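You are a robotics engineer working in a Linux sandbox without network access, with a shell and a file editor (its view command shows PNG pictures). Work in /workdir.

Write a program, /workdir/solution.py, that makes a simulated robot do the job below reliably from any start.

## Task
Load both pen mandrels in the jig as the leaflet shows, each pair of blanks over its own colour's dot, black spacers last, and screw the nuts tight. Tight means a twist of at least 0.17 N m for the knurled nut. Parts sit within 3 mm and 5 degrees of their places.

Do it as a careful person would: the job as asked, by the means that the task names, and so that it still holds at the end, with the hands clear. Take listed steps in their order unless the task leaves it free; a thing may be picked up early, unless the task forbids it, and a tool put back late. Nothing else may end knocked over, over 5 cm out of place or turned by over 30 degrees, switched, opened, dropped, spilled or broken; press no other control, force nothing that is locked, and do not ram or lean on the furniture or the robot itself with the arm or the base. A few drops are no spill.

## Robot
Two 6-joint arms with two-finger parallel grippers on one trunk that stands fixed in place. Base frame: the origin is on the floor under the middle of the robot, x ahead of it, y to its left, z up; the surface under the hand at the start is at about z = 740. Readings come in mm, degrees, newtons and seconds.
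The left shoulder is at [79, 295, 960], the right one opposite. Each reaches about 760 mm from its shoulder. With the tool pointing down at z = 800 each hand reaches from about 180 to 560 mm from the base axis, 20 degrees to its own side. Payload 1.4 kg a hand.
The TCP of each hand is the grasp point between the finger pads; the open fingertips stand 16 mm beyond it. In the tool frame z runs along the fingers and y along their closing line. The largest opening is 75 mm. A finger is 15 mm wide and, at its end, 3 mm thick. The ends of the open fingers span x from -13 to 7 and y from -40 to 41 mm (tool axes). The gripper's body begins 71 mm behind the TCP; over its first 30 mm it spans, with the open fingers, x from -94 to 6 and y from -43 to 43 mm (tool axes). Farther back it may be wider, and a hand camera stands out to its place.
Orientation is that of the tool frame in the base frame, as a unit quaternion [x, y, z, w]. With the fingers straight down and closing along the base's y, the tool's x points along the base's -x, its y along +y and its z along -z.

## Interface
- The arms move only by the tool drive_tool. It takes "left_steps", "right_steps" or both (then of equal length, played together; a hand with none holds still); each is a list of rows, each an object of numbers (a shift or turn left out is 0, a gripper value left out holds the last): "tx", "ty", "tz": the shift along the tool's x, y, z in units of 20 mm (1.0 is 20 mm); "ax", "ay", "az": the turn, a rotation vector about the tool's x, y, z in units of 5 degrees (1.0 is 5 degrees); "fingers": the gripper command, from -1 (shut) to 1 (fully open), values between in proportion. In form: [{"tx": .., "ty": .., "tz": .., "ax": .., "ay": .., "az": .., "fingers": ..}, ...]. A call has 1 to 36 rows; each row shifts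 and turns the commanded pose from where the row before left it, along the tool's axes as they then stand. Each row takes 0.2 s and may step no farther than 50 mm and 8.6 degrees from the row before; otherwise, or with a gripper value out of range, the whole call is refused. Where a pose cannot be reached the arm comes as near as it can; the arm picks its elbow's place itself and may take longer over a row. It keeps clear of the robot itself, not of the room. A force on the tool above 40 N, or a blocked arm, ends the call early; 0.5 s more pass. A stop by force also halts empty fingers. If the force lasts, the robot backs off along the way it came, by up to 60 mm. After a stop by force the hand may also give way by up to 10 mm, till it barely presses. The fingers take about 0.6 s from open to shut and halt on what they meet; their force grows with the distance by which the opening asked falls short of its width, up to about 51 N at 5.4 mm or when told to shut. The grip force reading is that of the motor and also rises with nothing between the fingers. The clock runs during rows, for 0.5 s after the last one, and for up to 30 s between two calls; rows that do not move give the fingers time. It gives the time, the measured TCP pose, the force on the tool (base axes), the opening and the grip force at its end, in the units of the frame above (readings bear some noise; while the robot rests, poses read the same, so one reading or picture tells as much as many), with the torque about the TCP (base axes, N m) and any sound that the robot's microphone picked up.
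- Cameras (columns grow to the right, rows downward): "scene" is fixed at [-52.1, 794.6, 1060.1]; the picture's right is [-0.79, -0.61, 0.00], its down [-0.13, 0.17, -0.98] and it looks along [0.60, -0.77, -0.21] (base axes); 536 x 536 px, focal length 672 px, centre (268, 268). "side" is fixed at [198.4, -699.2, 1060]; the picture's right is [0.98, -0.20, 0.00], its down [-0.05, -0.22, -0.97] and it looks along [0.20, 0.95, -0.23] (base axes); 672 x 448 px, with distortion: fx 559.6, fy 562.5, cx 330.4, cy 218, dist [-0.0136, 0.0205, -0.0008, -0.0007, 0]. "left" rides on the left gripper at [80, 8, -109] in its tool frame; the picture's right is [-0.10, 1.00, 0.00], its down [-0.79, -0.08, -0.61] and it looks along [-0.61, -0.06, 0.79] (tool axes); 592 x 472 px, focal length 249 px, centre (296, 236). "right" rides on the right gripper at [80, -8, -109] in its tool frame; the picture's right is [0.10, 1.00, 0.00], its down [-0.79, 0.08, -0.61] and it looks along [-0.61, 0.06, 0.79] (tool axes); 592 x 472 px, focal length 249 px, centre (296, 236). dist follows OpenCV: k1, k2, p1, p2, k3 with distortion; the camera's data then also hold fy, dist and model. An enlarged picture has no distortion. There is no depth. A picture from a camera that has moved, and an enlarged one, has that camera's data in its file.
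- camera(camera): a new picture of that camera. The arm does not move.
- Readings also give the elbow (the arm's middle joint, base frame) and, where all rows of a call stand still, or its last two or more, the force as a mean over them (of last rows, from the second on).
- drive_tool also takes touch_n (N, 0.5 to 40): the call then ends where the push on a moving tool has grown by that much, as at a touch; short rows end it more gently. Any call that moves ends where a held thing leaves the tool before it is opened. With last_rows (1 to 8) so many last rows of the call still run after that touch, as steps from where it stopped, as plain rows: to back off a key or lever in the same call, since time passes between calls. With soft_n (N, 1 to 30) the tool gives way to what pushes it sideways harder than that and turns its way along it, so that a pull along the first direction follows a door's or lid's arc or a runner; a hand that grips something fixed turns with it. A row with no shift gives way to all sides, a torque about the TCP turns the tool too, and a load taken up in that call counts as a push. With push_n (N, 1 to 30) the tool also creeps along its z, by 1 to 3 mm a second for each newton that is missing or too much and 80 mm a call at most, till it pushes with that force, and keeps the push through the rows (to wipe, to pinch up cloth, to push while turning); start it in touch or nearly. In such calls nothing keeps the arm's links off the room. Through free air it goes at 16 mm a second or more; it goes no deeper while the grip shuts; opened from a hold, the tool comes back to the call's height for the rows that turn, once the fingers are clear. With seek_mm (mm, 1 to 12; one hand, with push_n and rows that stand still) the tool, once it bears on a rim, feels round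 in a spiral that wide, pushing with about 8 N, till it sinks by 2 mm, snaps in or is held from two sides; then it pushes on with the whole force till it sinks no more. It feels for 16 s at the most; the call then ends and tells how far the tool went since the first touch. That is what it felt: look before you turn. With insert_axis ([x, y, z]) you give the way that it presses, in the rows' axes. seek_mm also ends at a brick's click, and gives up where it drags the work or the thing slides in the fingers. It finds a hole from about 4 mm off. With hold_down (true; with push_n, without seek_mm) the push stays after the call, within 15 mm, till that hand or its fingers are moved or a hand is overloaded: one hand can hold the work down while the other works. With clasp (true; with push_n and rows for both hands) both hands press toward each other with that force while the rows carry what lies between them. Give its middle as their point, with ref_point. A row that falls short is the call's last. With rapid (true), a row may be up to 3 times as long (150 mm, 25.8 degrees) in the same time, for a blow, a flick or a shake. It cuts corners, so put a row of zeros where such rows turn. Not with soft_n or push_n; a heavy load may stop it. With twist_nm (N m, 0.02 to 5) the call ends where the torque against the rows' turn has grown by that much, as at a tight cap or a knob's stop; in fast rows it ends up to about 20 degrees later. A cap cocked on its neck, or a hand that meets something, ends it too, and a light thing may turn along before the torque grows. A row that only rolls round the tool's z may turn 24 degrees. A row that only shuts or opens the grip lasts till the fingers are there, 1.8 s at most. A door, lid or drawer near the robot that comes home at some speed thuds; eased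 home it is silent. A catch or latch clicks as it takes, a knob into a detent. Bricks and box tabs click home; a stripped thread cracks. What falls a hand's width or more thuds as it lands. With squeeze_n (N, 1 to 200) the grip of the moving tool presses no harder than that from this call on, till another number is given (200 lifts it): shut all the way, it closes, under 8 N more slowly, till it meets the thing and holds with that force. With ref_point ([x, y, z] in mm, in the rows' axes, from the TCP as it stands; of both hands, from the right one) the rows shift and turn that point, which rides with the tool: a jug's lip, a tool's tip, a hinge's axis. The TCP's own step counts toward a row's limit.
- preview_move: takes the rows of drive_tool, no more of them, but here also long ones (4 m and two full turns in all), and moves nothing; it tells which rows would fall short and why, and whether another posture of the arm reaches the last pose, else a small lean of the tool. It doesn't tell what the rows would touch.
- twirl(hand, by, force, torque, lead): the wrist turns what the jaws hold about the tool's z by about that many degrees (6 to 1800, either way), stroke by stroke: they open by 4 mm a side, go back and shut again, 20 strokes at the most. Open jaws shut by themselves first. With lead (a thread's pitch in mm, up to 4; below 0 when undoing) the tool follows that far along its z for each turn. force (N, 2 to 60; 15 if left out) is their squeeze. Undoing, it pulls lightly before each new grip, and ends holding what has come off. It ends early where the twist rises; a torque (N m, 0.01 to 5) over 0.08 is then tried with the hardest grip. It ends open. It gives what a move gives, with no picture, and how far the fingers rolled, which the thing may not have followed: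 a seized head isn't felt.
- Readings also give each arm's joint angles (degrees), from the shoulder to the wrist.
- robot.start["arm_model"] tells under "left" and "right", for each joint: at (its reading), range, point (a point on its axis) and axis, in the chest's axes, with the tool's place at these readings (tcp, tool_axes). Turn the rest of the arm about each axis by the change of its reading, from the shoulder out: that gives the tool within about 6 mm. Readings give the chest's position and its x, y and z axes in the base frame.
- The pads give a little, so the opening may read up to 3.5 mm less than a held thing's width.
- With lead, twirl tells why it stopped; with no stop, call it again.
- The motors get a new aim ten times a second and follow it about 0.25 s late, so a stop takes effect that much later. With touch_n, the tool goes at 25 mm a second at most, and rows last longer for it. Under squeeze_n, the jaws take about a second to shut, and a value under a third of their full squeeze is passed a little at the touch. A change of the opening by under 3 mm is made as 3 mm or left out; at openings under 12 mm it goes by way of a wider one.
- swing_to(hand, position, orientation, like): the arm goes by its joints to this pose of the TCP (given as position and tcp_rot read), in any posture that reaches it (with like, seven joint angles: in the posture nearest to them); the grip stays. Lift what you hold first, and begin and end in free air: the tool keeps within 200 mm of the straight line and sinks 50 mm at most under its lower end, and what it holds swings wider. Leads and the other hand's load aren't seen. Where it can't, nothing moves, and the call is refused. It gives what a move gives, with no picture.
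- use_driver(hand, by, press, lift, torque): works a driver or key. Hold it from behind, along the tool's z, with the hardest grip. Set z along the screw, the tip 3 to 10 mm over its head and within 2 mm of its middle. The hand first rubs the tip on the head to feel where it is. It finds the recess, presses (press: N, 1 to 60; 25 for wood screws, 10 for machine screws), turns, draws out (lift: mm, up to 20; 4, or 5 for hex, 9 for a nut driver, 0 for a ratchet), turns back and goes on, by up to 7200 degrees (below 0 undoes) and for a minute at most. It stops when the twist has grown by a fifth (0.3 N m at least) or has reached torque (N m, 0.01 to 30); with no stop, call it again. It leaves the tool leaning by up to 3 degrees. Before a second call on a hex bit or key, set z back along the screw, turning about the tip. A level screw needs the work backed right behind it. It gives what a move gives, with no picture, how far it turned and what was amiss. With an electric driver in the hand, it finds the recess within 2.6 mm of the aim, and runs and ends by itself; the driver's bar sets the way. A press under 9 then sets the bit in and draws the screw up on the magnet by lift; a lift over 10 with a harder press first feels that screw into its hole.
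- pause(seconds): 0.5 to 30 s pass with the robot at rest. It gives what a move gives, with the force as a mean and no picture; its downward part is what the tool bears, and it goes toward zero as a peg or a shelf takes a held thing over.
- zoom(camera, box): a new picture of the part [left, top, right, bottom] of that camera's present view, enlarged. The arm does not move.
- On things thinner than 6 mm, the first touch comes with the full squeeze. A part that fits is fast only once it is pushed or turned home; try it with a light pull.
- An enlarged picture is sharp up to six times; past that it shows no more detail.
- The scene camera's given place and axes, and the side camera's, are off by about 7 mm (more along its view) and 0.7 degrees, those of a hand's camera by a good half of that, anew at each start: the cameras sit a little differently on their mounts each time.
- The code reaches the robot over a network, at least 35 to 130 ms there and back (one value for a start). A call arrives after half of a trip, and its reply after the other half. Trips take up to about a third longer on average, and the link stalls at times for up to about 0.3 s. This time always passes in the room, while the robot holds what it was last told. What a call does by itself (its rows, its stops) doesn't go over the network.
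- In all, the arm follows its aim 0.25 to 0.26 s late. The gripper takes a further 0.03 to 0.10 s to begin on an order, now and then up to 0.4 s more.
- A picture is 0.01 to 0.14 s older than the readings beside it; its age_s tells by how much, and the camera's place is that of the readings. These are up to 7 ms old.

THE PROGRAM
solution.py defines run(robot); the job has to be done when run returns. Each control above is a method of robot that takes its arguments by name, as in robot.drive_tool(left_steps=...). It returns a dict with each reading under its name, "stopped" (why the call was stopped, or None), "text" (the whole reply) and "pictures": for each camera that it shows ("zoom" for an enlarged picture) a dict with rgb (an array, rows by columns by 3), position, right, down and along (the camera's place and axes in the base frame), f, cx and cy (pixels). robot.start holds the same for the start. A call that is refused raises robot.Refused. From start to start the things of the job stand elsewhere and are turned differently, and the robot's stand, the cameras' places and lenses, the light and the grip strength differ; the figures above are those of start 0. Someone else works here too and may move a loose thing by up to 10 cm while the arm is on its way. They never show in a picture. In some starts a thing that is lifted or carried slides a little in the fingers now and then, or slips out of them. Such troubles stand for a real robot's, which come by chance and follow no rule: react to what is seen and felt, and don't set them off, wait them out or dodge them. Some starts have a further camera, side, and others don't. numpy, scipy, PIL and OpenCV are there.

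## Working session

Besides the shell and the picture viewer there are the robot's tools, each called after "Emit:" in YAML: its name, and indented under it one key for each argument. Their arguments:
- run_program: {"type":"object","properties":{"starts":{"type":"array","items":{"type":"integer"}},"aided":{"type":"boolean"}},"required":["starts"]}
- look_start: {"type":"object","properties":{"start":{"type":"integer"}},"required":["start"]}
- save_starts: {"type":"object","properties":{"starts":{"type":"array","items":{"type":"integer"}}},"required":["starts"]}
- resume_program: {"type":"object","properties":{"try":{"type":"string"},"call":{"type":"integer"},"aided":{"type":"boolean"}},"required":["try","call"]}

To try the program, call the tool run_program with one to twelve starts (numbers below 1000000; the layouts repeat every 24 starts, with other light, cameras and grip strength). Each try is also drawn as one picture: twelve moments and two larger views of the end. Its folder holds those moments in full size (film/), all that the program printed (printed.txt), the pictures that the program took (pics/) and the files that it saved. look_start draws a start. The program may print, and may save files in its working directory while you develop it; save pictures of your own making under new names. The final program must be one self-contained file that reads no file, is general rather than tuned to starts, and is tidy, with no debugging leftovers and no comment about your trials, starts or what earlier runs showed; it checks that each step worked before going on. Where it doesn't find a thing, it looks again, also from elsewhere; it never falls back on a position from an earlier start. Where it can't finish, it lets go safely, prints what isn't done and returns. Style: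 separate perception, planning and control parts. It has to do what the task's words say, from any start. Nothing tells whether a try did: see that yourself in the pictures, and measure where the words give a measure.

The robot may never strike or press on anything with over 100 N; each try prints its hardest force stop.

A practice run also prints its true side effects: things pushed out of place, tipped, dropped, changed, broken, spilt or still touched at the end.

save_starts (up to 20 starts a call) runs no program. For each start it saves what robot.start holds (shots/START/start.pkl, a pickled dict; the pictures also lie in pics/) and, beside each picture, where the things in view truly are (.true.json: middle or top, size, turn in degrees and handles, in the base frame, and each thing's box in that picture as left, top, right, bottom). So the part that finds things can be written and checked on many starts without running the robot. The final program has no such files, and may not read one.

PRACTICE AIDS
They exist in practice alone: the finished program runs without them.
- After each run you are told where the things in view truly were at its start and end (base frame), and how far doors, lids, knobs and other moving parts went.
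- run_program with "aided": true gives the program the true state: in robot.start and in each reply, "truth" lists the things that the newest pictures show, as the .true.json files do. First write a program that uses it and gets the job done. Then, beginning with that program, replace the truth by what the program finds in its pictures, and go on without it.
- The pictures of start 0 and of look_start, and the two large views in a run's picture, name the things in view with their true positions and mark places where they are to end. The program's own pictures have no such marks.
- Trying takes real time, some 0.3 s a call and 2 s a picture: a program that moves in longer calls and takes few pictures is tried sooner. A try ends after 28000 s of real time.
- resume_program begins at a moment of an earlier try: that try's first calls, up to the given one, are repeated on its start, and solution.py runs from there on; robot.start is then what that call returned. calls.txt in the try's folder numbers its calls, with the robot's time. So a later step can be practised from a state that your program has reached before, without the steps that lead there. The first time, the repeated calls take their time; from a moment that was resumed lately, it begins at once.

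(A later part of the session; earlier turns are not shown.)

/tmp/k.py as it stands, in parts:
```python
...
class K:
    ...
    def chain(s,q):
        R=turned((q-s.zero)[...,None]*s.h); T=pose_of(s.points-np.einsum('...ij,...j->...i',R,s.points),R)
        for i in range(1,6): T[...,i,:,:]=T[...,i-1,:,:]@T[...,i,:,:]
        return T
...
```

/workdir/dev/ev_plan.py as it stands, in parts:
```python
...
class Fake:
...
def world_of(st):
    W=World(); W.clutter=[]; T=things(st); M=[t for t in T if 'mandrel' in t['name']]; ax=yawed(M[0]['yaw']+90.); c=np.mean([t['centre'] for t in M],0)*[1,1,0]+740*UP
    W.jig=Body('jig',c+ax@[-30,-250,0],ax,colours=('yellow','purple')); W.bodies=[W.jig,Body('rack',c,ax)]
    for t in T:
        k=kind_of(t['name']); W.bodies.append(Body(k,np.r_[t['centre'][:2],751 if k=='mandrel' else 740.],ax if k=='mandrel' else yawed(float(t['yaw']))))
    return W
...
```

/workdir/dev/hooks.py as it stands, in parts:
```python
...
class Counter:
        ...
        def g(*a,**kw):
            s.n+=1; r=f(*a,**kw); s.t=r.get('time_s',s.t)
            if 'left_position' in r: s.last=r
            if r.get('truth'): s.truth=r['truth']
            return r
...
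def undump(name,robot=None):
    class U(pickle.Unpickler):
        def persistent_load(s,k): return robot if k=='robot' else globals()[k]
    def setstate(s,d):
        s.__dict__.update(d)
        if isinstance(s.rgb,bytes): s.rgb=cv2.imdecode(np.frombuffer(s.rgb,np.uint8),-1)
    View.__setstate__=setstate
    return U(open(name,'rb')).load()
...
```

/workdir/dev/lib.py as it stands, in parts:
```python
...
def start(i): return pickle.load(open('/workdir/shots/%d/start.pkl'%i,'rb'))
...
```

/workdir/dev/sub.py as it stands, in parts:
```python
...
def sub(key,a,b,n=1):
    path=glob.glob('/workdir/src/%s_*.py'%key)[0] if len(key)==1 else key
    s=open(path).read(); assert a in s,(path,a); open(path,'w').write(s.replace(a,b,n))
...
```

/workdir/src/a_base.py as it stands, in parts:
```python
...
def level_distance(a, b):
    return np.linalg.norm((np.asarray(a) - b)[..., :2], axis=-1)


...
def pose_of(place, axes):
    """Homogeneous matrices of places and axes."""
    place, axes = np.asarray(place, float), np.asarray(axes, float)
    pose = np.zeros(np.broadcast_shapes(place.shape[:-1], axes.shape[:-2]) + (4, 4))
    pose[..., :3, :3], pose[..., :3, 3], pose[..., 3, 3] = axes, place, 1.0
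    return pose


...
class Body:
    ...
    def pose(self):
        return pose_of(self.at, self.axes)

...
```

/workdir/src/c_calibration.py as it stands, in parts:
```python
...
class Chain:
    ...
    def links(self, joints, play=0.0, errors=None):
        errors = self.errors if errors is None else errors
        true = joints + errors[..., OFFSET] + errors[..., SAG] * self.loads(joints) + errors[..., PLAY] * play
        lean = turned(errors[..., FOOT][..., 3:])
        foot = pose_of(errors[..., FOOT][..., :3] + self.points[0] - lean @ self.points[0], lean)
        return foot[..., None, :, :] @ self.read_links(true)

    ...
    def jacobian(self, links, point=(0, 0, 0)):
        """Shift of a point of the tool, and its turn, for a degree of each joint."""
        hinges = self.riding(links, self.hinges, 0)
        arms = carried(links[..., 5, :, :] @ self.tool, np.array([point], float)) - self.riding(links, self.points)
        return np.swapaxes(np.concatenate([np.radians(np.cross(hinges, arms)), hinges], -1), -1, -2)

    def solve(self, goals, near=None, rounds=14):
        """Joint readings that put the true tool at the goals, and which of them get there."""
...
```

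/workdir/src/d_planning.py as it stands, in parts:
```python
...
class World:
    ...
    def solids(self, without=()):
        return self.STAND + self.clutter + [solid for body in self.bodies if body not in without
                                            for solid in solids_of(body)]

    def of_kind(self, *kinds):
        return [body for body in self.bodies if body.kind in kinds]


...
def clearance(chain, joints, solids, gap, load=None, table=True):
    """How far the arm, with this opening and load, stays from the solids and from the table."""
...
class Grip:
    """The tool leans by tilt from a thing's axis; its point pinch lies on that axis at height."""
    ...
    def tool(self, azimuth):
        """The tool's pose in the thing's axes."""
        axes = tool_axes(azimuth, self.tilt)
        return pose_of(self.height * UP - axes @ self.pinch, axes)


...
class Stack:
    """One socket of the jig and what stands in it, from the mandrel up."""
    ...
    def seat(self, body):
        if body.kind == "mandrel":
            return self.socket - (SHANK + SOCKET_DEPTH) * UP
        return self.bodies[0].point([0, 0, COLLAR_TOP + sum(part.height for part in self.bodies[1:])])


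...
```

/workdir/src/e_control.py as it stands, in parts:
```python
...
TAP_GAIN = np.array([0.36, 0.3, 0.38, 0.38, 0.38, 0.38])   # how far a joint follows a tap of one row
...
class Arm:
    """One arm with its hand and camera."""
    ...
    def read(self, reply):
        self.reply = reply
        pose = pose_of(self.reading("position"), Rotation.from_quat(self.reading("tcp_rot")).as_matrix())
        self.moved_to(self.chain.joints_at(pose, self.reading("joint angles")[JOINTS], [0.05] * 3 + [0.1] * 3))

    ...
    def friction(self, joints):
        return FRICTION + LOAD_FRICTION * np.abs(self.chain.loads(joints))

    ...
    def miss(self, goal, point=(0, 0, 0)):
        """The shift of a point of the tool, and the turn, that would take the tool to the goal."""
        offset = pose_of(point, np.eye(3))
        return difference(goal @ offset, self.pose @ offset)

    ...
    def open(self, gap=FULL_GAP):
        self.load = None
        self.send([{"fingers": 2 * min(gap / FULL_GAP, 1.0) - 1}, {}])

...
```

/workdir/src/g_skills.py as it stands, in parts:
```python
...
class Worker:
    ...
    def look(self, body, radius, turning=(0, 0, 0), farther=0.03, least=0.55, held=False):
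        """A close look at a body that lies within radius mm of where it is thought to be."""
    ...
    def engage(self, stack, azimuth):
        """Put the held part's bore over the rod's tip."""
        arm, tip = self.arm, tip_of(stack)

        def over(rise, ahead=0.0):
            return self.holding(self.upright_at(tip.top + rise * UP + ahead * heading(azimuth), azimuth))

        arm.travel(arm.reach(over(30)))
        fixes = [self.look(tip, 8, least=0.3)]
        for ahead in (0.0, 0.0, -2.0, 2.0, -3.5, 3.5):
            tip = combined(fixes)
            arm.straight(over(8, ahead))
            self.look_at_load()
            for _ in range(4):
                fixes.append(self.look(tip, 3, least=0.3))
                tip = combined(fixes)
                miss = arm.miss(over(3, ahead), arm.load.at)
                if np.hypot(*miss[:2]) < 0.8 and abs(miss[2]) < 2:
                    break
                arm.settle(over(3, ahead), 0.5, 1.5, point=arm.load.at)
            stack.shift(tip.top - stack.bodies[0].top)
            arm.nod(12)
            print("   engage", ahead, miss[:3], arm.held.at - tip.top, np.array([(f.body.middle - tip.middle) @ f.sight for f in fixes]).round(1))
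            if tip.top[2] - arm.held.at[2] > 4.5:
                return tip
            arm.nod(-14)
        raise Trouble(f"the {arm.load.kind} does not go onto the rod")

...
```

```bash
cd /workdir && cat dev/hooks.py dev/x_m2.py dev/x_survey.py dev/ev_fric.py dev/ev_plan.py dev/lib.py dev/sub.py dev/build.py; ls runs; ls runs/024_start0; tail -60 runs/024_start0/printed.txt
```

```text
import pickle, os, time, io, glob, traceback, json
from PIL import Image
np.set_printoptions(precision=2,suppress=True,linewidth=200)
class Counter:
    def __init__(s,robot): s.__dict__.update(robot=robot,n=0,start=robot.start,Refused=robot.Refused,t=robot.start['time_s'],truth=robot.start.get('truth'),last=robot.start)
    def __getattr__(s,k):
        f=getattr(s.robot,k)
        def g(*a,**kw):
            s.n+=1; r=f(*a,**kw); s.t=r.get('time_s',s.t)
            if 'left_position' in r: s.last=r
            if r.get('truth'): s.truth=r['truth']
            return r
        return g
NAMES=('Body','View','Shot','Chain','World','Arm','Survey','Job','Transfer','Grip','Stack','Worker','Lookout')
class P(pickle.Pickler):
    def persistent_id(s,o):
        if type(o).__name__=='Counter': return 'robot'
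        if type(o).__name__=='function' and o.__name__ in globals(): return o.__name__
        if isinstance(o,type) and o.__name__ in NAMES : return o.__name__
    def reducer_override(s,o):
        if type(o).__name__ in NAMES and not isinstance(o,type):
            import copyreg
            d={k:v for k,v in o.__dict__.items() if k!='edges'}
            if 'rgb' in d: d['rgb']=cv2.imencode('.png',d['rgb'])[1].tobytes()
            return copyreg._reconstructor,(type(o),object,None),d
        return NotImplemented
def dump(o,name):
    with open(name,'wb') as f: P(f).dump(o)
def undump(name,robot=None):
    class U(pickle.Unpickler):
        def persistent_load(s,k): return robot if k=='robot' else globals()[k]
    def setstate(s,d):
        s.__dict__.update(d)
        if isinstance(s.rgb,bytes): s.rgb=cv2.imdecode(np.frombuffer(s.rgb,np.uint8),-1)
    View.__setstate__=setstate
    return U(open(name,'rb')).load()
VERBOSE=[1]; LOG=[]; SEEN=[0]
def _wrap():
    global locate
    g,t,l=Arm.glide,Arm.tap,locate
    def glide(s,way,*a,**k):
        b=s.joints; g(s,way,*a,**k); LOG.append(('glide',s.side,b,np.array(way),s.aim,s.joints,s.chain.loads(s.joints),s.load.kind if s.load else None,s.bias(s.joints)))
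    def tap(s,w):
        b=s.joints; st=s.stiction.copy(); t(s,w); LOG.append(('tap',s.side,b,w,st,s.joints,s.chain.loads(b),s.load.kind if s.load else None,s.bias(s.joints)))
    def loc(body,view,*a,**k):
        f=l(body,view,*a,**k)
        if os.getcwd().count('/runs/') or os.path.exists('pics'):
            img=view.rgb.copy()
            for u in view.project(contour(f,view.eye,3)[0]):
                if np.abs(u).max()<1e4: cv2.circle(img,tuple(np.round(u*8).astype(int)),6,(0,255,0),-1,cv2.LINE_AA,3)
            img=np.ascontiguousarray(img[::-1,::-1]); cv2.putText(img,'%s %.2f'%(f.kind,f.score),(5,460),0,.7,(255,0,0),2)
            if VERBOSE[0]: print('  see',SEEN[0]+1,f.kind,f.middle-body.middle,turn_of(f.axes@body.axes.T).round(1),'%.2f'%f.score)
            SEEN[0]+=1; Image.fromarray(img).save('see_%03d.jpg'%SEEN[0],quality=88); v=copy(view); v.forget(); LOG.append(('see',SEEN[0],body,f,v,a,k))
        return f
    Arm.glide,Arm.tap,locate=glide,tap,loc
_wrap()
def snap(robot,name,cam='scene',box=None):
    p=(robot.zoom(camera=cam,box=box)['pictures']['zoom'] if box else robot.camera(camera=cam)['pictures'][cam]); Image.fromarray(np.asarray(p['rgb'])).save(name+'.png')
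def resumed(robot,path):
    """state saved by an earlier try"""
    robot=Counter(robot); return robot,undump('/workdir/runs/'+path,robot)
def draw(view,pts,col=(0,255,0),img=None,k=1):
    img=cv2.resize(view.rgb,None,fx=k,fy=k,interpolation=cv2.INTER_CUBIC) if img is None else img
    for u in (view.project(pts)+.5)*k-.5:
        if np.abs(u).max()<1e4: cv2.circle(img,tuple(np.round(u*8).astype(int)),6,col,-1,cv2.LINE_AA,3)
    return img
def run(robot):
    robot,S=resumed(robot,'017_start0/survey.pkl'); W=S.world; stacks=[Stack(W.jig,s) for s in (1,-1)]
    for a in S.arms: a.drift=np.zeros(6); del a.__dict__['bias']
    try:
     for kind in ('mandrel','steel','blank','brass','blank','steel','spacer'):
      VERBOSE[0]=0
      for st in stacks:
        k=st.colour if kind=='blank' else kind
        T=direct_transfer(S.arms,W,[m for m in W.of_kind(k) if not any(m in s.bodies for s in stacks)],st); S.take_turn(T.arm); w=Worker(T.arm,W); print(k,T.arm.side[0],T.grip.tilt,T.leaving,robot.n,SEEN[0])
        if k=='mandrel': w.take_mandrel(T.body,T.grip,T.taking); w.insert_mandrel(st,T.leaving)
        else: w.take_part(T.body,T.grip,T.taking); w.thread_part(st,T.leaving); VERBOSE[0]=0
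    except Exception as e: print(repr(e),traceback.extract_tb(e.__traceback__)[-2][1:3])
    snap(robot,'sc','scene',[150,170,370,390])
    dump((S,stacks),'state.pkl'); dump(LOG,'log.pkl'); print(robot.n)
def run(robot):
    robot=Counter(robot); world=World(); arms=[Arm(robot,s,world) for s in ('left','right')]; S=Survey(arms,world); t=time.process_time()
    try: S.run()
    except Exception: traceback.print_exc()
    dump(S,'survey.pkl'); print('shots',len(S.shots),'bodies',len(world.bodies),'calls',robot.n,'t',robot.t,'cpu %.0f'%(time.process_time()-t))
    arm=arms[0]; rng=np.random.default_rng(0); log=[]
    for arm in arms:
        S.take_turn(arm); s=np.sign(arm.chain.points[0,1])
        for r,z,tilt in ((330,1050,30),(450,1040,45),(560,1040,52)):
            T=pose_of(arm.chain.points[0]*[1,1,0]+heading(-s*25)*r+z*UP,tool_axes(-s*25,tilt)); arm.travel(arm.reach(T)); out=[arm.miss(T)[:3].round(1)]
            for k in range(5):
                G=shifted(T,rng.normal(size=3)*12); arm.straight(G); m=arm.miss(G); n=robot.n; ok=arm.settle(G,.5,1.5); out.append('%.1f/%.1f:%d%s'%(np.hypot(*m[:2]),m[2],robot.n-n,'' if ok else '!'))
            print(arm.side[0],r,*out)
        print(arm.stiction.ravel().round(1))
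exec(open('/workdir/dev/lib.py').read()); exec(open('/workdir/dev/hooks.py').read())
L=[]
for d in sys.argv[1:]: L+=[l for l in undump(d+'/log.pkl') if l[0] in('glide','tap')]
G=[l for l in L if l[0]=='glide']
for kind,sel in (('free',lambda l:l[7]!='mandrel'),('mandrel',lambda l:l[7]=='mandrel')):
  print(kind)
  for j in range(6):
    out=[]
    for sg in (1,-1):
      for lo,hi in ((.3,1),(1,4),(4,400)):
        e=[(l[5]-l[3][-1])[j] for l in G if sel(l) and lo<sg*(l[3][-1]-np.vstack([l[2],l[3]])[-min(len(l[3])+1,8)])[j]<hi]
        out.append('%+.2f~%.2f(%d)'%(np.median(e),1.48*np.median(np.abs(e-np.median(e))),len(e)) if e else '-')
    print(' j%d up'%j,*out[:3],'down',*out[3:])
T=[l for l in L if l[0]=='tap']
for j in range(6):
    out=[]
    for sg in (1,-1):
      for lo,hi in ((.001,.1),(.1,.25),(.25,.6)):
        e=np.array([((l[5]-l[2])[j]*sg,l[3][j]*sg,l[4][int(sg>0),j]) for l in T if lo<sg*l[3][j]<hi])
        out.append('%.2f>%.2f~%.2f[%.1f](%d)'%(e[:,1].mean(),e[:,0].mean(),e[:,0].std(),e[:,2].mean(),len(e)) if len(e) else '-')
    idle=[(l[5]-l[2])[j] for l in T if l[3][j]==0]
    print('tap j%d'%j,*out[:3],'|',*out[3:],'idle %.2f~%.2f'%(np.mean(idle),np.std(idle)) if idle else '')
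exec(open('/workdir/dev/lib.py').read())
class Fake:
    def __init__(s,st): s.start=st
def world_of(st):
    W=World(); W.clutter=[]; T=things(st); M=[t for t in T if 'mandrel' in t['name']]; ax=yawed(M[0]['yaw']+90.); c=np.mean([t['centre'] for t in M],0)*[1,1,0]+740*UP
    W.jig=Body('jig',c+ax@[-30,-250,0],ax,colours=('yellow','purple')); W.bodies=[W.jig,Body('rack',c,ax)]
    for t in T:
        k=kind_of(t['name']); W.bodies.append(Body(k,np.r_[t['centre'][:2],751 if k=='mandrel' else 740.],ax if k=='mandrel' else yawed(float(t['yaw']))))
    return W
if __name__=='__main__':
  for st in range(24):
    W=world_of(st); R=Fake(start(st)); arms=[Arm(R,h,W) for h in ('left','right')]; stacks=[Stack(W.jig,s) for s in (1,-1)]; out=[]; t=time.time()
    for kind in ('mandrel','steel','blank','brass','blank','steel','spacer','nut'):
        for S in stacks:
            k=S.colour if kind=='blank' else kind; c=[b for b in W.of_kind(k) if not any(b in s.bodies for s in stacks)]
            T=direct_transfer(arms,W,c,S)
            if T: b=T.body; out.append('%s%s%d'%(k[:2],T.arm.side[0].upper(),T.grip.tilt)+('*' if k in BLANKS and T.leaving%90 else ''))
            else:
                b=c[0]; out.append('[%s:%s/%s]'%(k[:2],''.join(a.side[0] for a in arms if any(np.isfinite(pick_costs(a.chain,W,x,grips_for(x))).any() for x in c)),''.join(a.side[0] for a in arms if np.isfinite(fit_costs(a.chain,W,b,grips_for(b),S)).any())))
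            b.at=S.seat(b); b.axes=W.jig.axes; S.bodies.append(b)
    print(st,' '.join(out),'%.1fs'%(time.time()-t))
import glob,pickle,json,sys,time,os
from PIL import Image
for p in sorted(glob.glob('/workdir/src/[a-z]_*.py')): exec(compile(open(p).read(),p,'exec'))
np.set_printoptions(precision=2,suppress=True,linewidth=200)
def start(i): return pickle.load(open('/workdir/shots/%d/start.pkl'%i,'rb'))
def kind_of(n): return next((k for k in PARTS if k in n),'mandrel')
def things(i):
    th={}
    for f in glob.glob('/workdir/shots/%d/pics/*.true.json'%i):
        for t in json.load(open(f))['things']: th[(t['name'],tuple(t['centre']))]=t
    return list(th.values())
def load(f):
    c=pickle.load(open(f+'.pkl','rb')); c['rgb']=np.array(Image.open(f+'.png')); return c
def draw(view,pts,col=(0,255,0),img=None,k=1):
    img=cv2.resize(view.rgb,None,fx=k,fy=k,interpolation=cv2.INTER_CUBIC) if img is None else img
    for u in (view.project(pts)+.5)*k-.5:
        if np.abs(u).max()<1e4: cv2.circle(img,tuple(np.round(u*8).astype(int)),6,col,-1,cv2.LINE_AA,3)
    return img
import glob
def sub(key,a,b,n=1):
    path=glob.glob('/workdir/src/%s_*.py'%key)[0] if len(key)==1 else key
    s=open(path).read(); assert a in s,(path,a); open(path,'w').write(s.replace(a,b,n))
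def between(key,a,b,new):
    path=glob.glob('/workdir/src/%s_*.py'%key)[0] if len(key)==1 else key
    s=open(path).read(); i=s.index(a); j=s.index(b,i) if b else len(s); open(path,'w').write(s[:i]+new+s[j:])
import sys,glob
parts=sorted(glob.glob('/workdir/src/[a-z]_*.py'))
s='\n'.join(open(p).read().rstrip('\n')+'\n' for p in parts)
for extra in sys.argv[1:]:
    s+='\n\n'+open('/workdir/dev/%s.py'%extra).read()
open('/workdir/solution.py','w').write(s)
compile(s,'solution.py','exec'); print(len(s.splitlines()),'lines')
001_start0
004_start3
005_start0
006_start0
007_start0
008_start0
009_start0
009_start14
009_start17
009_start3
010_start0
010_start14
010_start4
011_start0
012_start0
013_start0
014_start1
014_start7
015_start16
015_start23
016_start1
017_start0
017_start2
018_start0
019_start0
020_start0
021_start0
022_start0
023_start0
024_start0
calls.txt
film
film.png
log.pkl
pics
printed.txt
sc.png
see_001.jpg
see_002.jpg
see_003.jpg
see_004.jpg
see_005.jpg
see_006.jpg
see_007.jpg
see_008.jpg
see_009.jpg
see_010.jpg
see_011.jpg
see_012.jpg
see_013.jpg
see_014.jpg
see_015.jpg
see_016.jpg
see_017.jpg
see_018.jpg
see_019.jpg
see_020.jpg
see_021.jpg
see_022.jpg
see_023.jpg
see_024.jpg
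see_025.jpg
solution.py
state.pkl
mandrel l 62 350.0 0 0
mandrel l 62 320.0 28 7
steel l 45 340.0 52 14
   engage 0.0 [-0.08 -0.54 -1.11] [ 1.16  0.25 -4.78] [0. 0.]
   lowered 118 of 168 [-0.9  0.1 -3.9]
steel r 45 40.0 76 21
Trouble('the mandrel is not seen where it should be') (1887, 'engage')
89
```

```bash
cd /workdir && cat dev/mont.py; python3 dev/mont.py 3 592 runs/024_start0/see_018.jpg runs/024_start0/see_019.jpg runs/024_start0/see_020.jpg runs/024_start0/see_021.jpg runs/024_start0/see_024.jpg runs/024_start0/see_025.jpg; ls start0/pics
```

```text
import sys,glob
from PIL import Image, ImageDraw
cols=int(sys.argv[1]); w=int(sys.argv[2]); fs=sys.argv[3:]
ims=[Image.open(f).convert('RGB') for f in fs]
ims=[i.resize((w,round(i.size[1]*w/i.size[0])),Image.LANCZOS) for i in ims]
h=max(i.size[1] for i in ims); n=(len(ims)+cols-1)//cols
m=Image.new('RGB',(w*cols,h*n))
for k,i in enumerate(ims):
    ImageDraw.Draw(i).text((3,3),fs[k].split('/')[-1],fill=(0,255,0)); m.paste(i,((k%cols)*w,(k//cols)*h))
m.save('/tmp/a.png')
000_left.json
000_left.png
000_right.json
000_right.png
000_scene.json
000_scene.png
000_side.json
000_side.png
```

View /tmp/a.png

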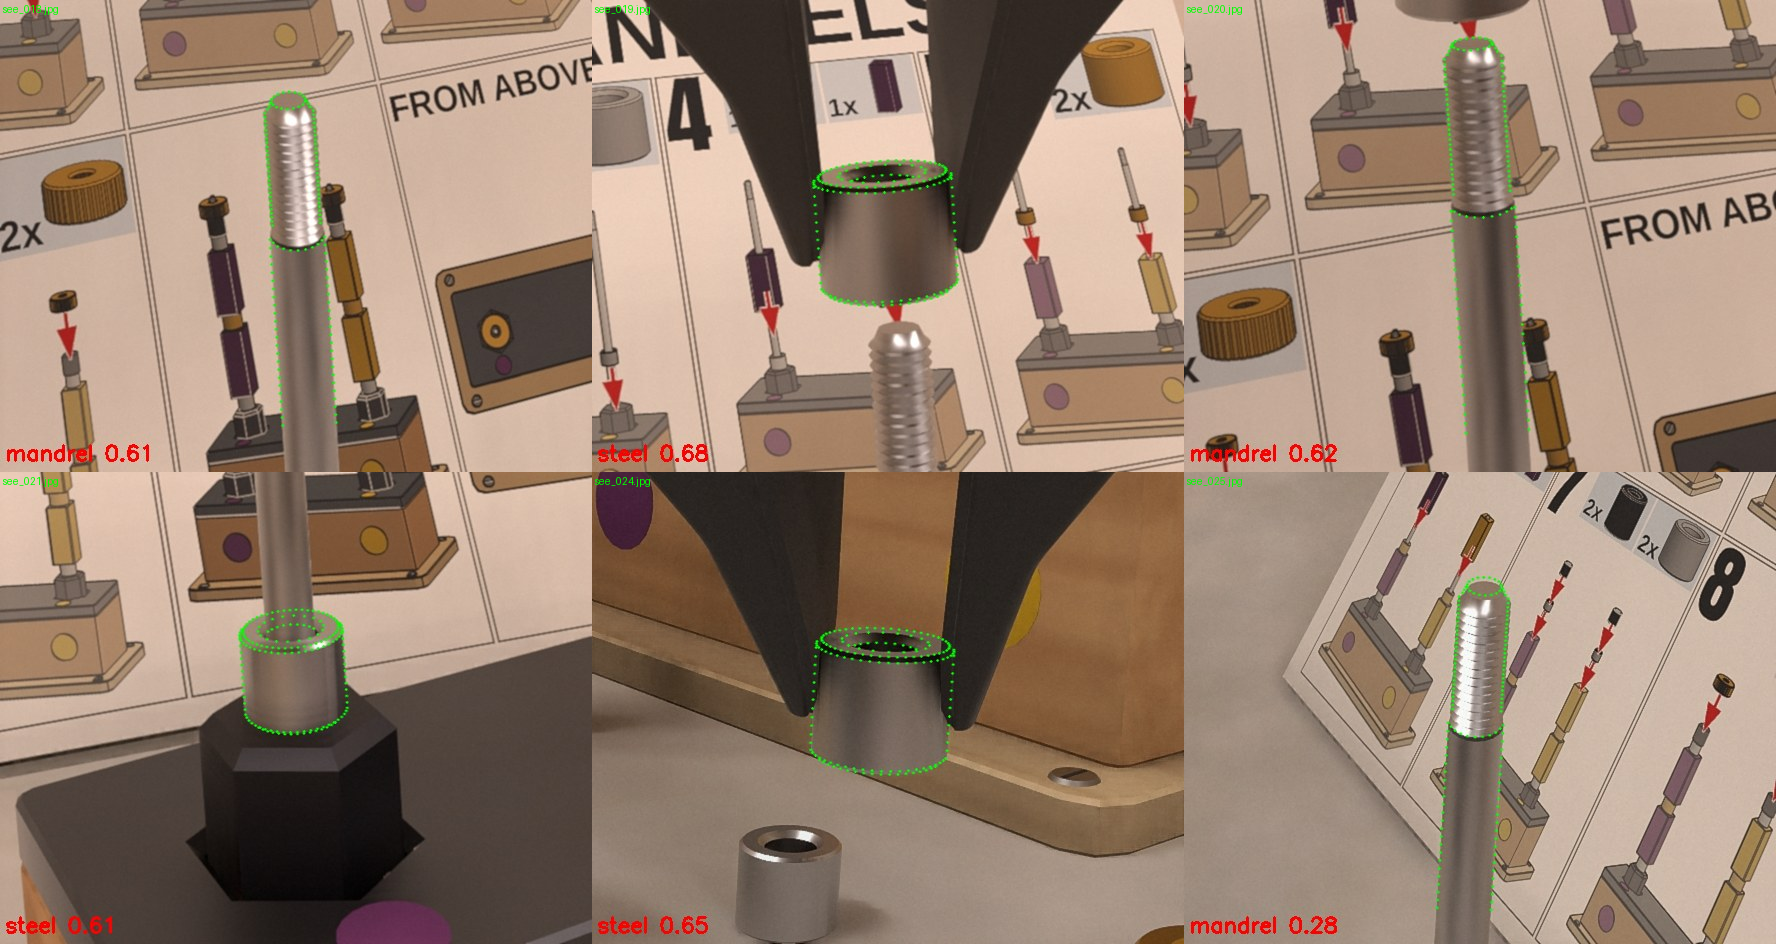

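View /workdir/start0/pics/000_scene.png

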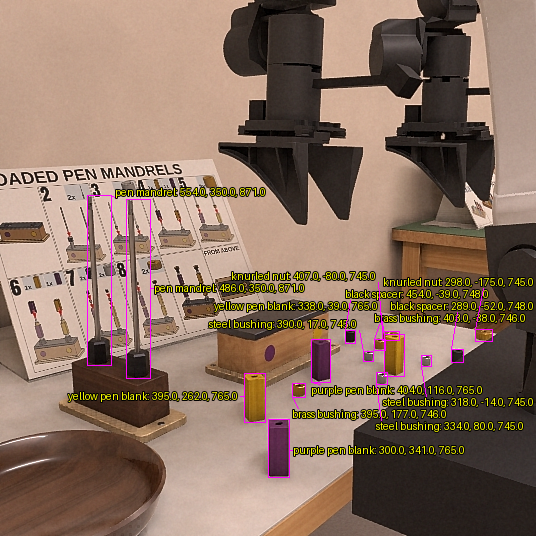

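```bash
cd /workdir && python3 - <<'E'
exec(open('dev/sub.py').read())
sub('g','self.look(tip, 8, least=0.3)','self.look(tip, 8, least=0.15)')
sub('g','self.look(tip, 3, least=0.3)','self.look(tip, 3, least=0.15)')
E
python3 dev/build.py hooks x_m2
```

```text
2004 lines
```

Emit:
resume_program:
  try: "runs/017_start0"
  call: 71

```text
start 0: the program ran to its end; ended at 271 s after 54 calls; force stops 1, the hardest at 40 N; side effects: none; picture: runs/025_start0/film.png
truly, at the start (base frame, mm): pen mandrel middle [486.0, 350.0, 871.0], turned -90.0 degrees; steel bushing middle [390.0, 17.0, 745.0], turned -148.0 degrees; purple pen blank middle [404.0, 116.0, 765.0], turned -113.0 degrees; brass bushing middle [403.0, -38.0, 746.0], turned -87.0 degrees; purple pen blank middle [300.0, 341.0, 765.0], turned -142.0 degrees; steel bushing middle [318.0, -14.0, 745.0], turned 45.0 degrees; black spacer middle [289.0, -52.0, 748.0], turned -99.0 degrees; pen mandrel middle [554.0, 350.0, 871.0], turned -90.0 degrees; steel bushing middle [366.0, -24.0, 745.0], turned 74.0 degrees; yellow pen blank middle [395.0, 262.0, 765.0], turned 150.0 degrees; brass bushing middle [395.0, 177.0, 746.0], turned -77.0 degrees; yellow pen blank middle [338.0, 39.0, 765.0], turned -7.0 degrees; steel bushing middle [334.0, 80.0, 745.0], turned -108.0 degrees; black spacer middle [454.0, -39.0, 748.0], turned -95.0 degrees; knurled nut middle [298.0, -175.0, 745.0], turned 119.0 degrees; knurled nut middle [407.0, -80.0, 745.0], turned -141.0 degrees
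truly, at the end (base frame, mm): pen mandrel middle [490.0, 155.0, 871.0], turned -89.0 degrees; steel bushing middle [390.0, 17.0, 745.0], turned -148.0 degrees; purple pen blank middle [404.0, 116.0, 765.0], turned -113.0 degrees; brass bushing middle [403.0, -38.0, 746.0], turned -87.0 degrees; purple pen blank middle [300.0, 341.0, 765.0], turned -142.0 degrees; steel bushing middle [318.0, -14.0, 745.0], turned 45.0 degrees; black spacer middle [289.0, -52.0, 748.0], turned -99.0 degrees; pen mandrel middle [490.0, 45.0, 871.0], turned -150.0 degrees; steel bushing middle [366.0, -24.0, 745.0], turned 74.0 degrees; yellow pen blank middle [395.0, 262.0, 765.0], turned 150.0 degrees; brass bushing middle [395.0, 177.0, 746.0], turned -77.0 degrees; yellow pen blank middle [338.0, 39.0, 765.0], turned -7.0 degrees; steel bushing middle [334.0, 80.0, 745.0], turned -108.0 degrees; black spacer middle [454.0, -39.0, 748.0], turned -95.0 degrees; knurled nut middle [298.0, -175.0, 745.0], turned 119.0 degrees; knurled nut middle [407.0, -80.0, 745.0], turned -141.0 degrees
mandrel l 62 350.0 0 0
mandrel l 62 320.0 21 7
steel l 45 340.0 45 14
Trouble('the left arm was stopped: stopped in row 4 (left hand): the force on the tool passed its limit at 40 N (the readings are from after the stop); the commanded pose is now the measured one') (1476, 'drive')
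54
```

```bash
cd /workdir && tail -14 runs/025_start0/calls.txt | cut -c1-260; python3 dev/mont.py 3 592 runs/025_start0/see_015.jpg runs/025_start0/see_016.jpg runs/025_start0/sc.png
```

```text
112 252.4 s drive_tool
113 255.0 s drive_tool
114 256.2 s drive_tool
115 258.4 s drive_tool
116 258.6 s zoom
117 260.4 s drive_tool
118 263.8 s drive_tool
119 263.9 s zoom
120 265.4 s drive_tool
121 266.8 s drive_tool
122 268.8 s drive_tool
123 270.1 s drive_tool
124 270.9 s swing_to
125 271.0 s zoomTraceback (most recent call last):
  File "/workdir/dev/mont.py", line 4, in <module>
    ims=[Image.open(f).convert('RGB') for f in fs]
         ~~~~~~~~~~^^^
    fp = builtins.open(filename, "rb")
FileNotFoundError: [Errno 2] No such file or directory: 'runs/025_start0/see_016.jpg'
```

View /tmp/a.png

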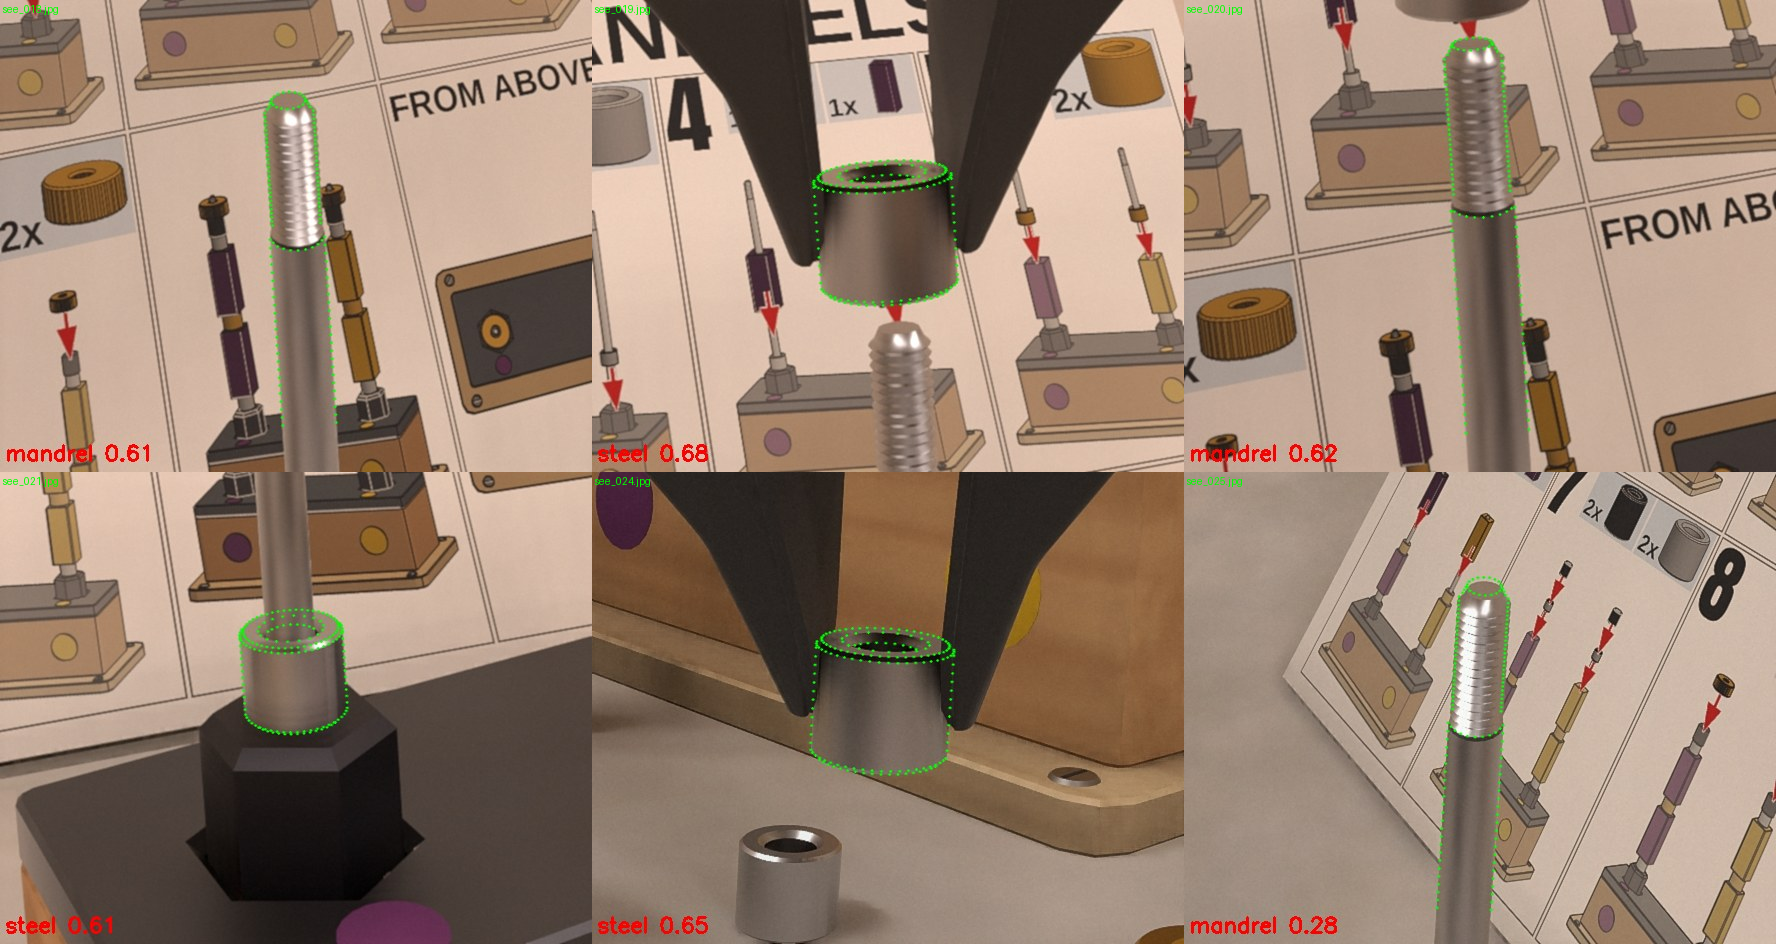

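```bash
cd /workdir && cat > /tmp/l.py <<'E'
exec(open('/workdir/dev/lib.py').read()); exec(open('/workdir/dev/hooks.py').read())
L=undump('runs/025_start0/log.pkl'); S,stacks=undump('runs/025_start0/state.pkl'); ch=S.arms[0].chain
for l in L[-9:]:
    if l[0]=='see': print('see',l[1],l[2].kind,l[2].at,l[3].at,l[3].score)
    elif l[0]=='glide': print('glide',ch.pose(l[2])[:3,3],'->',ch.pose(l[3][-1])[:3,3],'got',ch.pose(l[5])[:3,3],l[5]-l[3][-1])
    else: print('tap',l[3],'got',l[5]-l[2],ch.pose(l[5])[:3,3])
a=S.arms[0]; print(a.pose[:3,3],a.reply['text'][:600],a.drift, a.stiction)
E
python3 /tmp/l.py; python3 dev/ev_fric.py runs/023_start0 runs/024_start0 runs/025_start0; python3 dev/mont.py 2 592 runs/025_start0/see_015.jpg runs/025_start0/sc.png
```

```text
glide [483.48  48.51 916.26] -> [484.57  49.63 890.91] got [485.14  50.38 891.39] [-0.12 -0.04  0.14 -0.31 -0.03 -0.01]
glide [485.14  50.38 891.39] -> [484.57  49.63 852.91] got [483.66  48.25 856.96] [ 0.19 -0.68  0.05  0.39 -0.01 -0.03]
glide [489.28  45.24 865.22] -> [455.59  75.28 865.75] got [455.84  75.75 865.51] [-0.13  0.1   0.09 -0.29 -0.2  -0.12]
see 14 mandrel [487.36  46.88 752.96] [488.32  47.03 753.73] 0.8427753202060437
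glide [456.07  75.72 866.21] -> [326.18  88.33 782.55] got [328.09  87.21 783.33] [ 0.02  0.12 -0.19 -0.33  0.04 -0.1 ]
see 15 steel [329.89  81.9  740.  ] [330.46  81.23 741.78] 0.7734139144691153
tap [ 0.15 -0.21  0.19  0.21 -0.    0.  ] got [ 0.21 -0.49  0.49  0.27  0.11  0.2 ] [325.61  88.94 782.38]
tap [ 0.16 -0.14 -0.13 -0.   -0.    0.  ] got [-0.01 -0.06 -0.09  0.01 -0.11 -0.04] [326.2   88.32 783.15]
glide [326.2   88.32 783.15] -> [326.74  87.67 761.53] got [326.36  86.16 762.27] [ 0.26 -0.09  0.07 -0.26  0.04  0.09]
[325.96  87.81 758.37] time_s: 270.9
left_position: [326.1, 80.9, 761.1]
left_tcp_rot: [0.472, 0.787, -0.212, 0.335]
left_wrist_force: [-1.5, 1.5, 3.6]
left_torque: [0.04, -0.07, -0.01]
left_finger_gap: 25.4
left_gripper_force: 0.0
left_joint angles: [31.3, 24.8, 0.0, 149.4, -36.2, 67.3, -21.9]
left_elbow: [172.0, 231.8, 1199.9]
right_position: [206.1, -558.0, 1061.8]
right_tcp_rot: [0.476, 0.86, -0.096, 0.157]
right_wrist_force: [0.4, 0.4, -0.1]
right_torque: [0.0, -0.01, 0.0]
right_finger_gap: 74.9
right_gripper_force: 0.1
right_joint angles: [-60.1, -2.1, 0.0, 87.8, 73.0, 90.2, -2.2]
right_elbow: [64.9, -309.1, 1 [-0.03  0.13 -0.15  0.03 -0.05  0.06] [[0.58 0.41 0.32 0.3  0.3  0.3 ]
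 [0.38 0.5  0.17 0.24 0.34 0.3 ]]
free
 j0 up +0.11~0.26(2) +0.10~0.16(16) +0.00~0.23(12) down -0.05~0.01(5) -0.21~0.18(8) -0.08~0.16(22)
 j1 up -0.15~0.01(3) +0.07~0.40(19) -0.08~0.17(32) down -0.05~0.12(3) -0.10~0.32(7) -0.03~0.19(28)
 j2 up -0.05~0.00(1) +0.09~0.16(8) +0.11~0.32(32) down -0.24~0.30(7) -0.46~0.22(4) -0.18~0.31(23)
 j3 up -0.09~0.38(2) -0.06~0.26(9) +0.21~0.40(29) down -0.40~0.13(5) -0.23~0.24(12) -0.22~0.42(34)
 j4 up +0.05~0.16(7) -0.03~0.26(10) -0.05~0.17(16) down -0.27~0.03(3) -0.20~0.35(7) -0.04~0.17(22)
 j5 up +0.14~0.21(10) +0.10~0.16(13) -0.09~0.06(9) down -0.13~0.08(6) -0.05~0.08(11) -0.10~0.12(15)
mandrel
 j0 up - +0.31~0.08(4) +0.14~0.17(12) down - +0.27~0.00(1) -0.11~0.06(8)
 j1 up -1.07~0.17(4) -0.03~0.08(12) -0.09~0.28(21) down - - +0.03~0.18(12)
 j2 up +0.02~0.15(4) +0.13~0.19(16) -0.29~0.10(6) down -0.23~0.09(3) -0.57~0.28(2) +0.02~0.21(18)
 j3 up - +0.10~0.45(15) +0.16~0.47(8) down +0.14~0.26(4) -0.05~0.46(10) -0.21~0.37(12)
 j4 up -0.13~0.00(1) - +0.30~0.33(14) down - +0.31~0.06(2) +0.03~0.36(9)
 j5 up -0.05~0.10(2) -0.90~0.00(1) -0.10~0.18(12) down - -0.03~0.07(4) +0.14~0.03(6)
tap j0 0.06>0.05~0.07[0.6](26) 0.14>0.16~0.12[0.5](12) 0.26>0.43~0.00[0.6](1) | 0.04>0.06~0.11[0.4](22) 0.14>0.32~0.06[0.4](4) 0.28>0.38~0.00[0.6](1) idle -0.01~0.06
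tap j1 0.08>0.03~0.09[0.5](5) 0.16>0.20~0.22[0.5](10) 0.37>0.49~0.16[0.5](10) | 0.07>0.02~0.03[0.7](10) 0.15>0.19~0.22[0.8](15) 0.41>0.58~0.17[0.8](4) idle -0.06~0.13
tap j2 0.07>0.07~0.13[0.6](19) 0.16>0.24~0.24[0.5](27) 0.41>0.46~0.03[0.5](2) | 0.07>0.05~0.08[0.3](5) 0.16>0.29~0.21[0.3](9) 0.36>0.64~0.18[0.3](5) idle -0.00~0.02
tap j3 0.07>0.11~0.17[0.2](6) 0.18>0.24~0.17[0.3](11) 0.35>0.36~0.18[0.3](2) | 0.07>0.14~0.15[0.3](12) 0.17>0.20~0.14[0.4](19) 0.38>0.28~0.11[0.2](3) idle 0.02~0.07
tap j4 0.07>0.04~0.10[0.5](11) 0.14>0.11~0.09[0.5](11) 0.28>0.33~0.00[0.8](1) | 0.06>0.07~0.08[0.4](12) 0.13>0.21~0.11[0.5](7) 0.30>0.39~0.07[0.3](2) idle -0.02~0.08
tap j5 - 0.17>0.14~0.11[0.3](4) 0.32>0.27~0.00[0.3](1) | 0.07>0.03~0.00[0.3](1) 0.19>0.07~0.00[0.3](1) - idle 0.01~0.06
```

View /tmp/a.png

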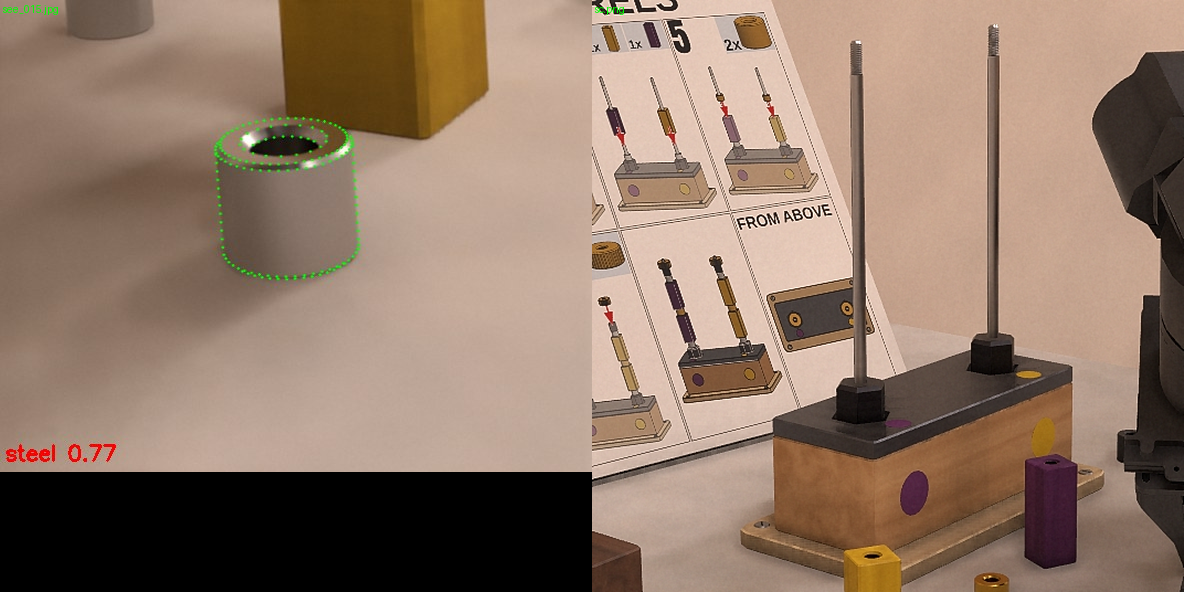

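```bash
cd /workdir && cat > /tmp/l.py <<'E'
exec(open('/workdir/dev/lib.py').read()); exec(open('/workdir/dev/hooks.py').read())
K=np.array([1.67,1.67,1.43,.2,.2,.2])
def force(a,j,kick):
    J=a.chain.jacobian(a.chain.links(j)); J=np.vstack([np.degrees(J[:3])/1000,J[3:]]); return np.linalg.solve(J.T,K*kick)[:3]
S,stacks=undump('runs/025_start0/state.pkl'); A={a.side:a for a in S.arms}; F=[]
for r in ('023','024','025'):
    L=undump('runs/%s_start0/log.pkl'%r)
    for l in L:
        if l[0]=='tap':
            a=A[l[1]]; w=l[3]; way=np.sign(w); kick=way*(a.friction(l[2])+l[4][(way>0).astype(int),np.arange(6)])+w/TAP_GAIN
            F.append(np.linalg.norm(force(a,l[2],kick)))
print(np.sort(F).round(0))
a=A['left']; j=L[-1][5]; found=L[[i for i,l in enumerate(L) if l[0]=='see'][-1]][3]
goal=a.chain.pose(L[-1][3][-1]); goal[2,3]-=2; print(goal[:3,3]); a.joints=j
allowed=np.array([1.6,1.6,1.4,1.5,1.5,1.5]); miss=a.miss(goal)/allowed; slope=a.chain.jacobian(a.chain.links(j))/allowed[:,None]; e=np.linalg.norm(slope,axis=0)
w=np.linalg.solve(slope.T@slope+np.diag(.03*e**2+.3),slope.T@miss); worth=np.abs(w)*e; w=np.clip(w,-.5,.5)*(worth>min(.3,worth.max()/2)); way=np.sign(w)
kick=way*(a.friction(j)+a.stiction[(way>0).astype(int),np.arange(6)])+w/TAP_GAIN; print(w,kick,force(a,j,kick))
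E
python3 /tmp/l.py
```

```text
[ 3.  3.  3.  4.  4.  4.  4.  4.  7.  9. 10. 11. 11. 11. 11. 11. 12. 12. 12. 12. 12. 13. 13. 14. 14. 14. 14. 14. 14. 14. 14. 15. 15. 15. 15. 15. 15. 15. 15. 15. 15. 16. 16. 17. 17. 17. 17. 18. 18.
 18. 18. 19. 20. 21. 23. 23. 24. 25. 25. 27. 28. 29. 29. 29. 30. 30. 30. 31. 31. 32. 33. 34. 34. 34. 35. 36. 38. 38. 40. 40. 41. 42. 43. 46. 48. 64.]
[326.74  87.67 759.53]
[-0.    0.5  -0.11 -0.    0.   -0.  ] [ 0.    3.41 -1.77  0.    0.    0.  ] [ 18.18 -11.16 -28.83]
```

```bash
cd /workdir && cat > /tmp/l.py <<'E'
exec(open('/workdir/dev/ev_plan.py').read().split("if __name__")[0])
for st in (0,1,2,5,6,9,14,21):
    W=world_of(st); R=Fake(start(st)); arms=[Arm(R,h,W) for h in ('left','right')]; stacks=[Stack(W.jig,s) for s in (1,-1)]
    for S,m in zip(stacks,W.of_kind('mandrel')): m.at=S.seat(m); S.bodies.append(m)
    for S in stacks:
      out=[]
      for a in arms:
        o=[]
        for tilt in (15,20,25,32,39,45,55,65):
            az=np.arange(-180,180,5.); g=Grip(tilt,6.5,(1.5,0,10)); P=pose_of(S.bodies[0].top,np.eye(3))@g.tool(az)
            j,ok=a.chain.solve(P); ok&=(np.minimum(j-a.chain.limits[:,0],a.chain.limits[:,1]-j).min(-1)>2)&(clearance(a.chain,j,W.solids(S.bodies),45)>8)&(np.abs(j[:,4]-90)<62)
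            o.append('%d'%(5*ok.sum()))
        out.append(a.side[0]+' %d: '%level_distance(S.socket,a.chain.points[0])+' '.join(o))
      print(st,S.socket[:2].round(),*out,sep=' | ')
print(a.chain.limits.T)
E
python3 /tmp/l.py
```

```text
0 | [490. 155.] | l 453: 0 90 115 130 140 140 145 120 | r 626: 0 0 0 0 0 0 70 100
0 | [490.  45.] | l 499: 0 0 65 105 125 130 135 125 | r 551: 0 0 0 0 80 100 120 125
1 | [490.  55.] | l 494: 0 0 75 105 125 135 135 120 | r 557: 0 0 0 0 70 95 115 125
1 | [490. -55.] | l 557: 0 0 0 0 70 95 115 125 | r 494: 0 0 75 105 125 135 135 120
2 | [440.  55.] | l 452: 0 90 120 130 140 140 150 120 | r 519: 0 0 0 80 110 120 130 120
2 | [440. -55.] | l 520: 0 0 0 80 110 120 130 120 | r 452: 0 90 120 130 140 140 150 120
5 | [490.   5.] | l 521: 0 0 0 80 105 125 135 125 | r 527: 0 0 0 75 105 115 135 125
5 | [ 490. -105.] | l 590: 0 0 0 0 0 60 100 115 | r 472: 0 60 100 125 135 135 145 120
6 | [490.   5.] | l 521: 0 0 0 80 110 125 135 125 | r 527: 0 0 0 75 105 115 135 125
6 | [ 490. -105.] | l 590: 0 0 0 0 0 60 100 115 | r 472: 0 60 100 125 135 135 145 120
9 | [490.   5.] | l 521: 0 0 0 80 105 125 135 125 | r 527: 0 0 0 75 105 115 135 125
9 | [ 490. -105.] | l 590: 0 0 0 0 0 60 100 115 | r 472: 0 60 100 125 135 135 145 120
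14 | [540. 105.] | l 518: 0 0 0 85 110 120 130 125 | r 628: 0 0 0 0 0 0 65 95
14 | [540.  -5.] | l 568: 0 0 0 0 50 90 110 120 | r 563: 0 0 0 0 60 90 115 125
21 | [440. 105.] | l 427: 80 120 130 140 145 150 150 115 | r 555: 0 0 0 0 70 100 120 125
21 | [440.  -5.] | l 487: 0 0 85 115 125 135 140 120 | r 481: 0 30 90 120 130 140 140 120
[[-144.  -84.   24.  -84.    6. -114.]
 [ 169.  114.  171.   84.  174.  114.]]
```

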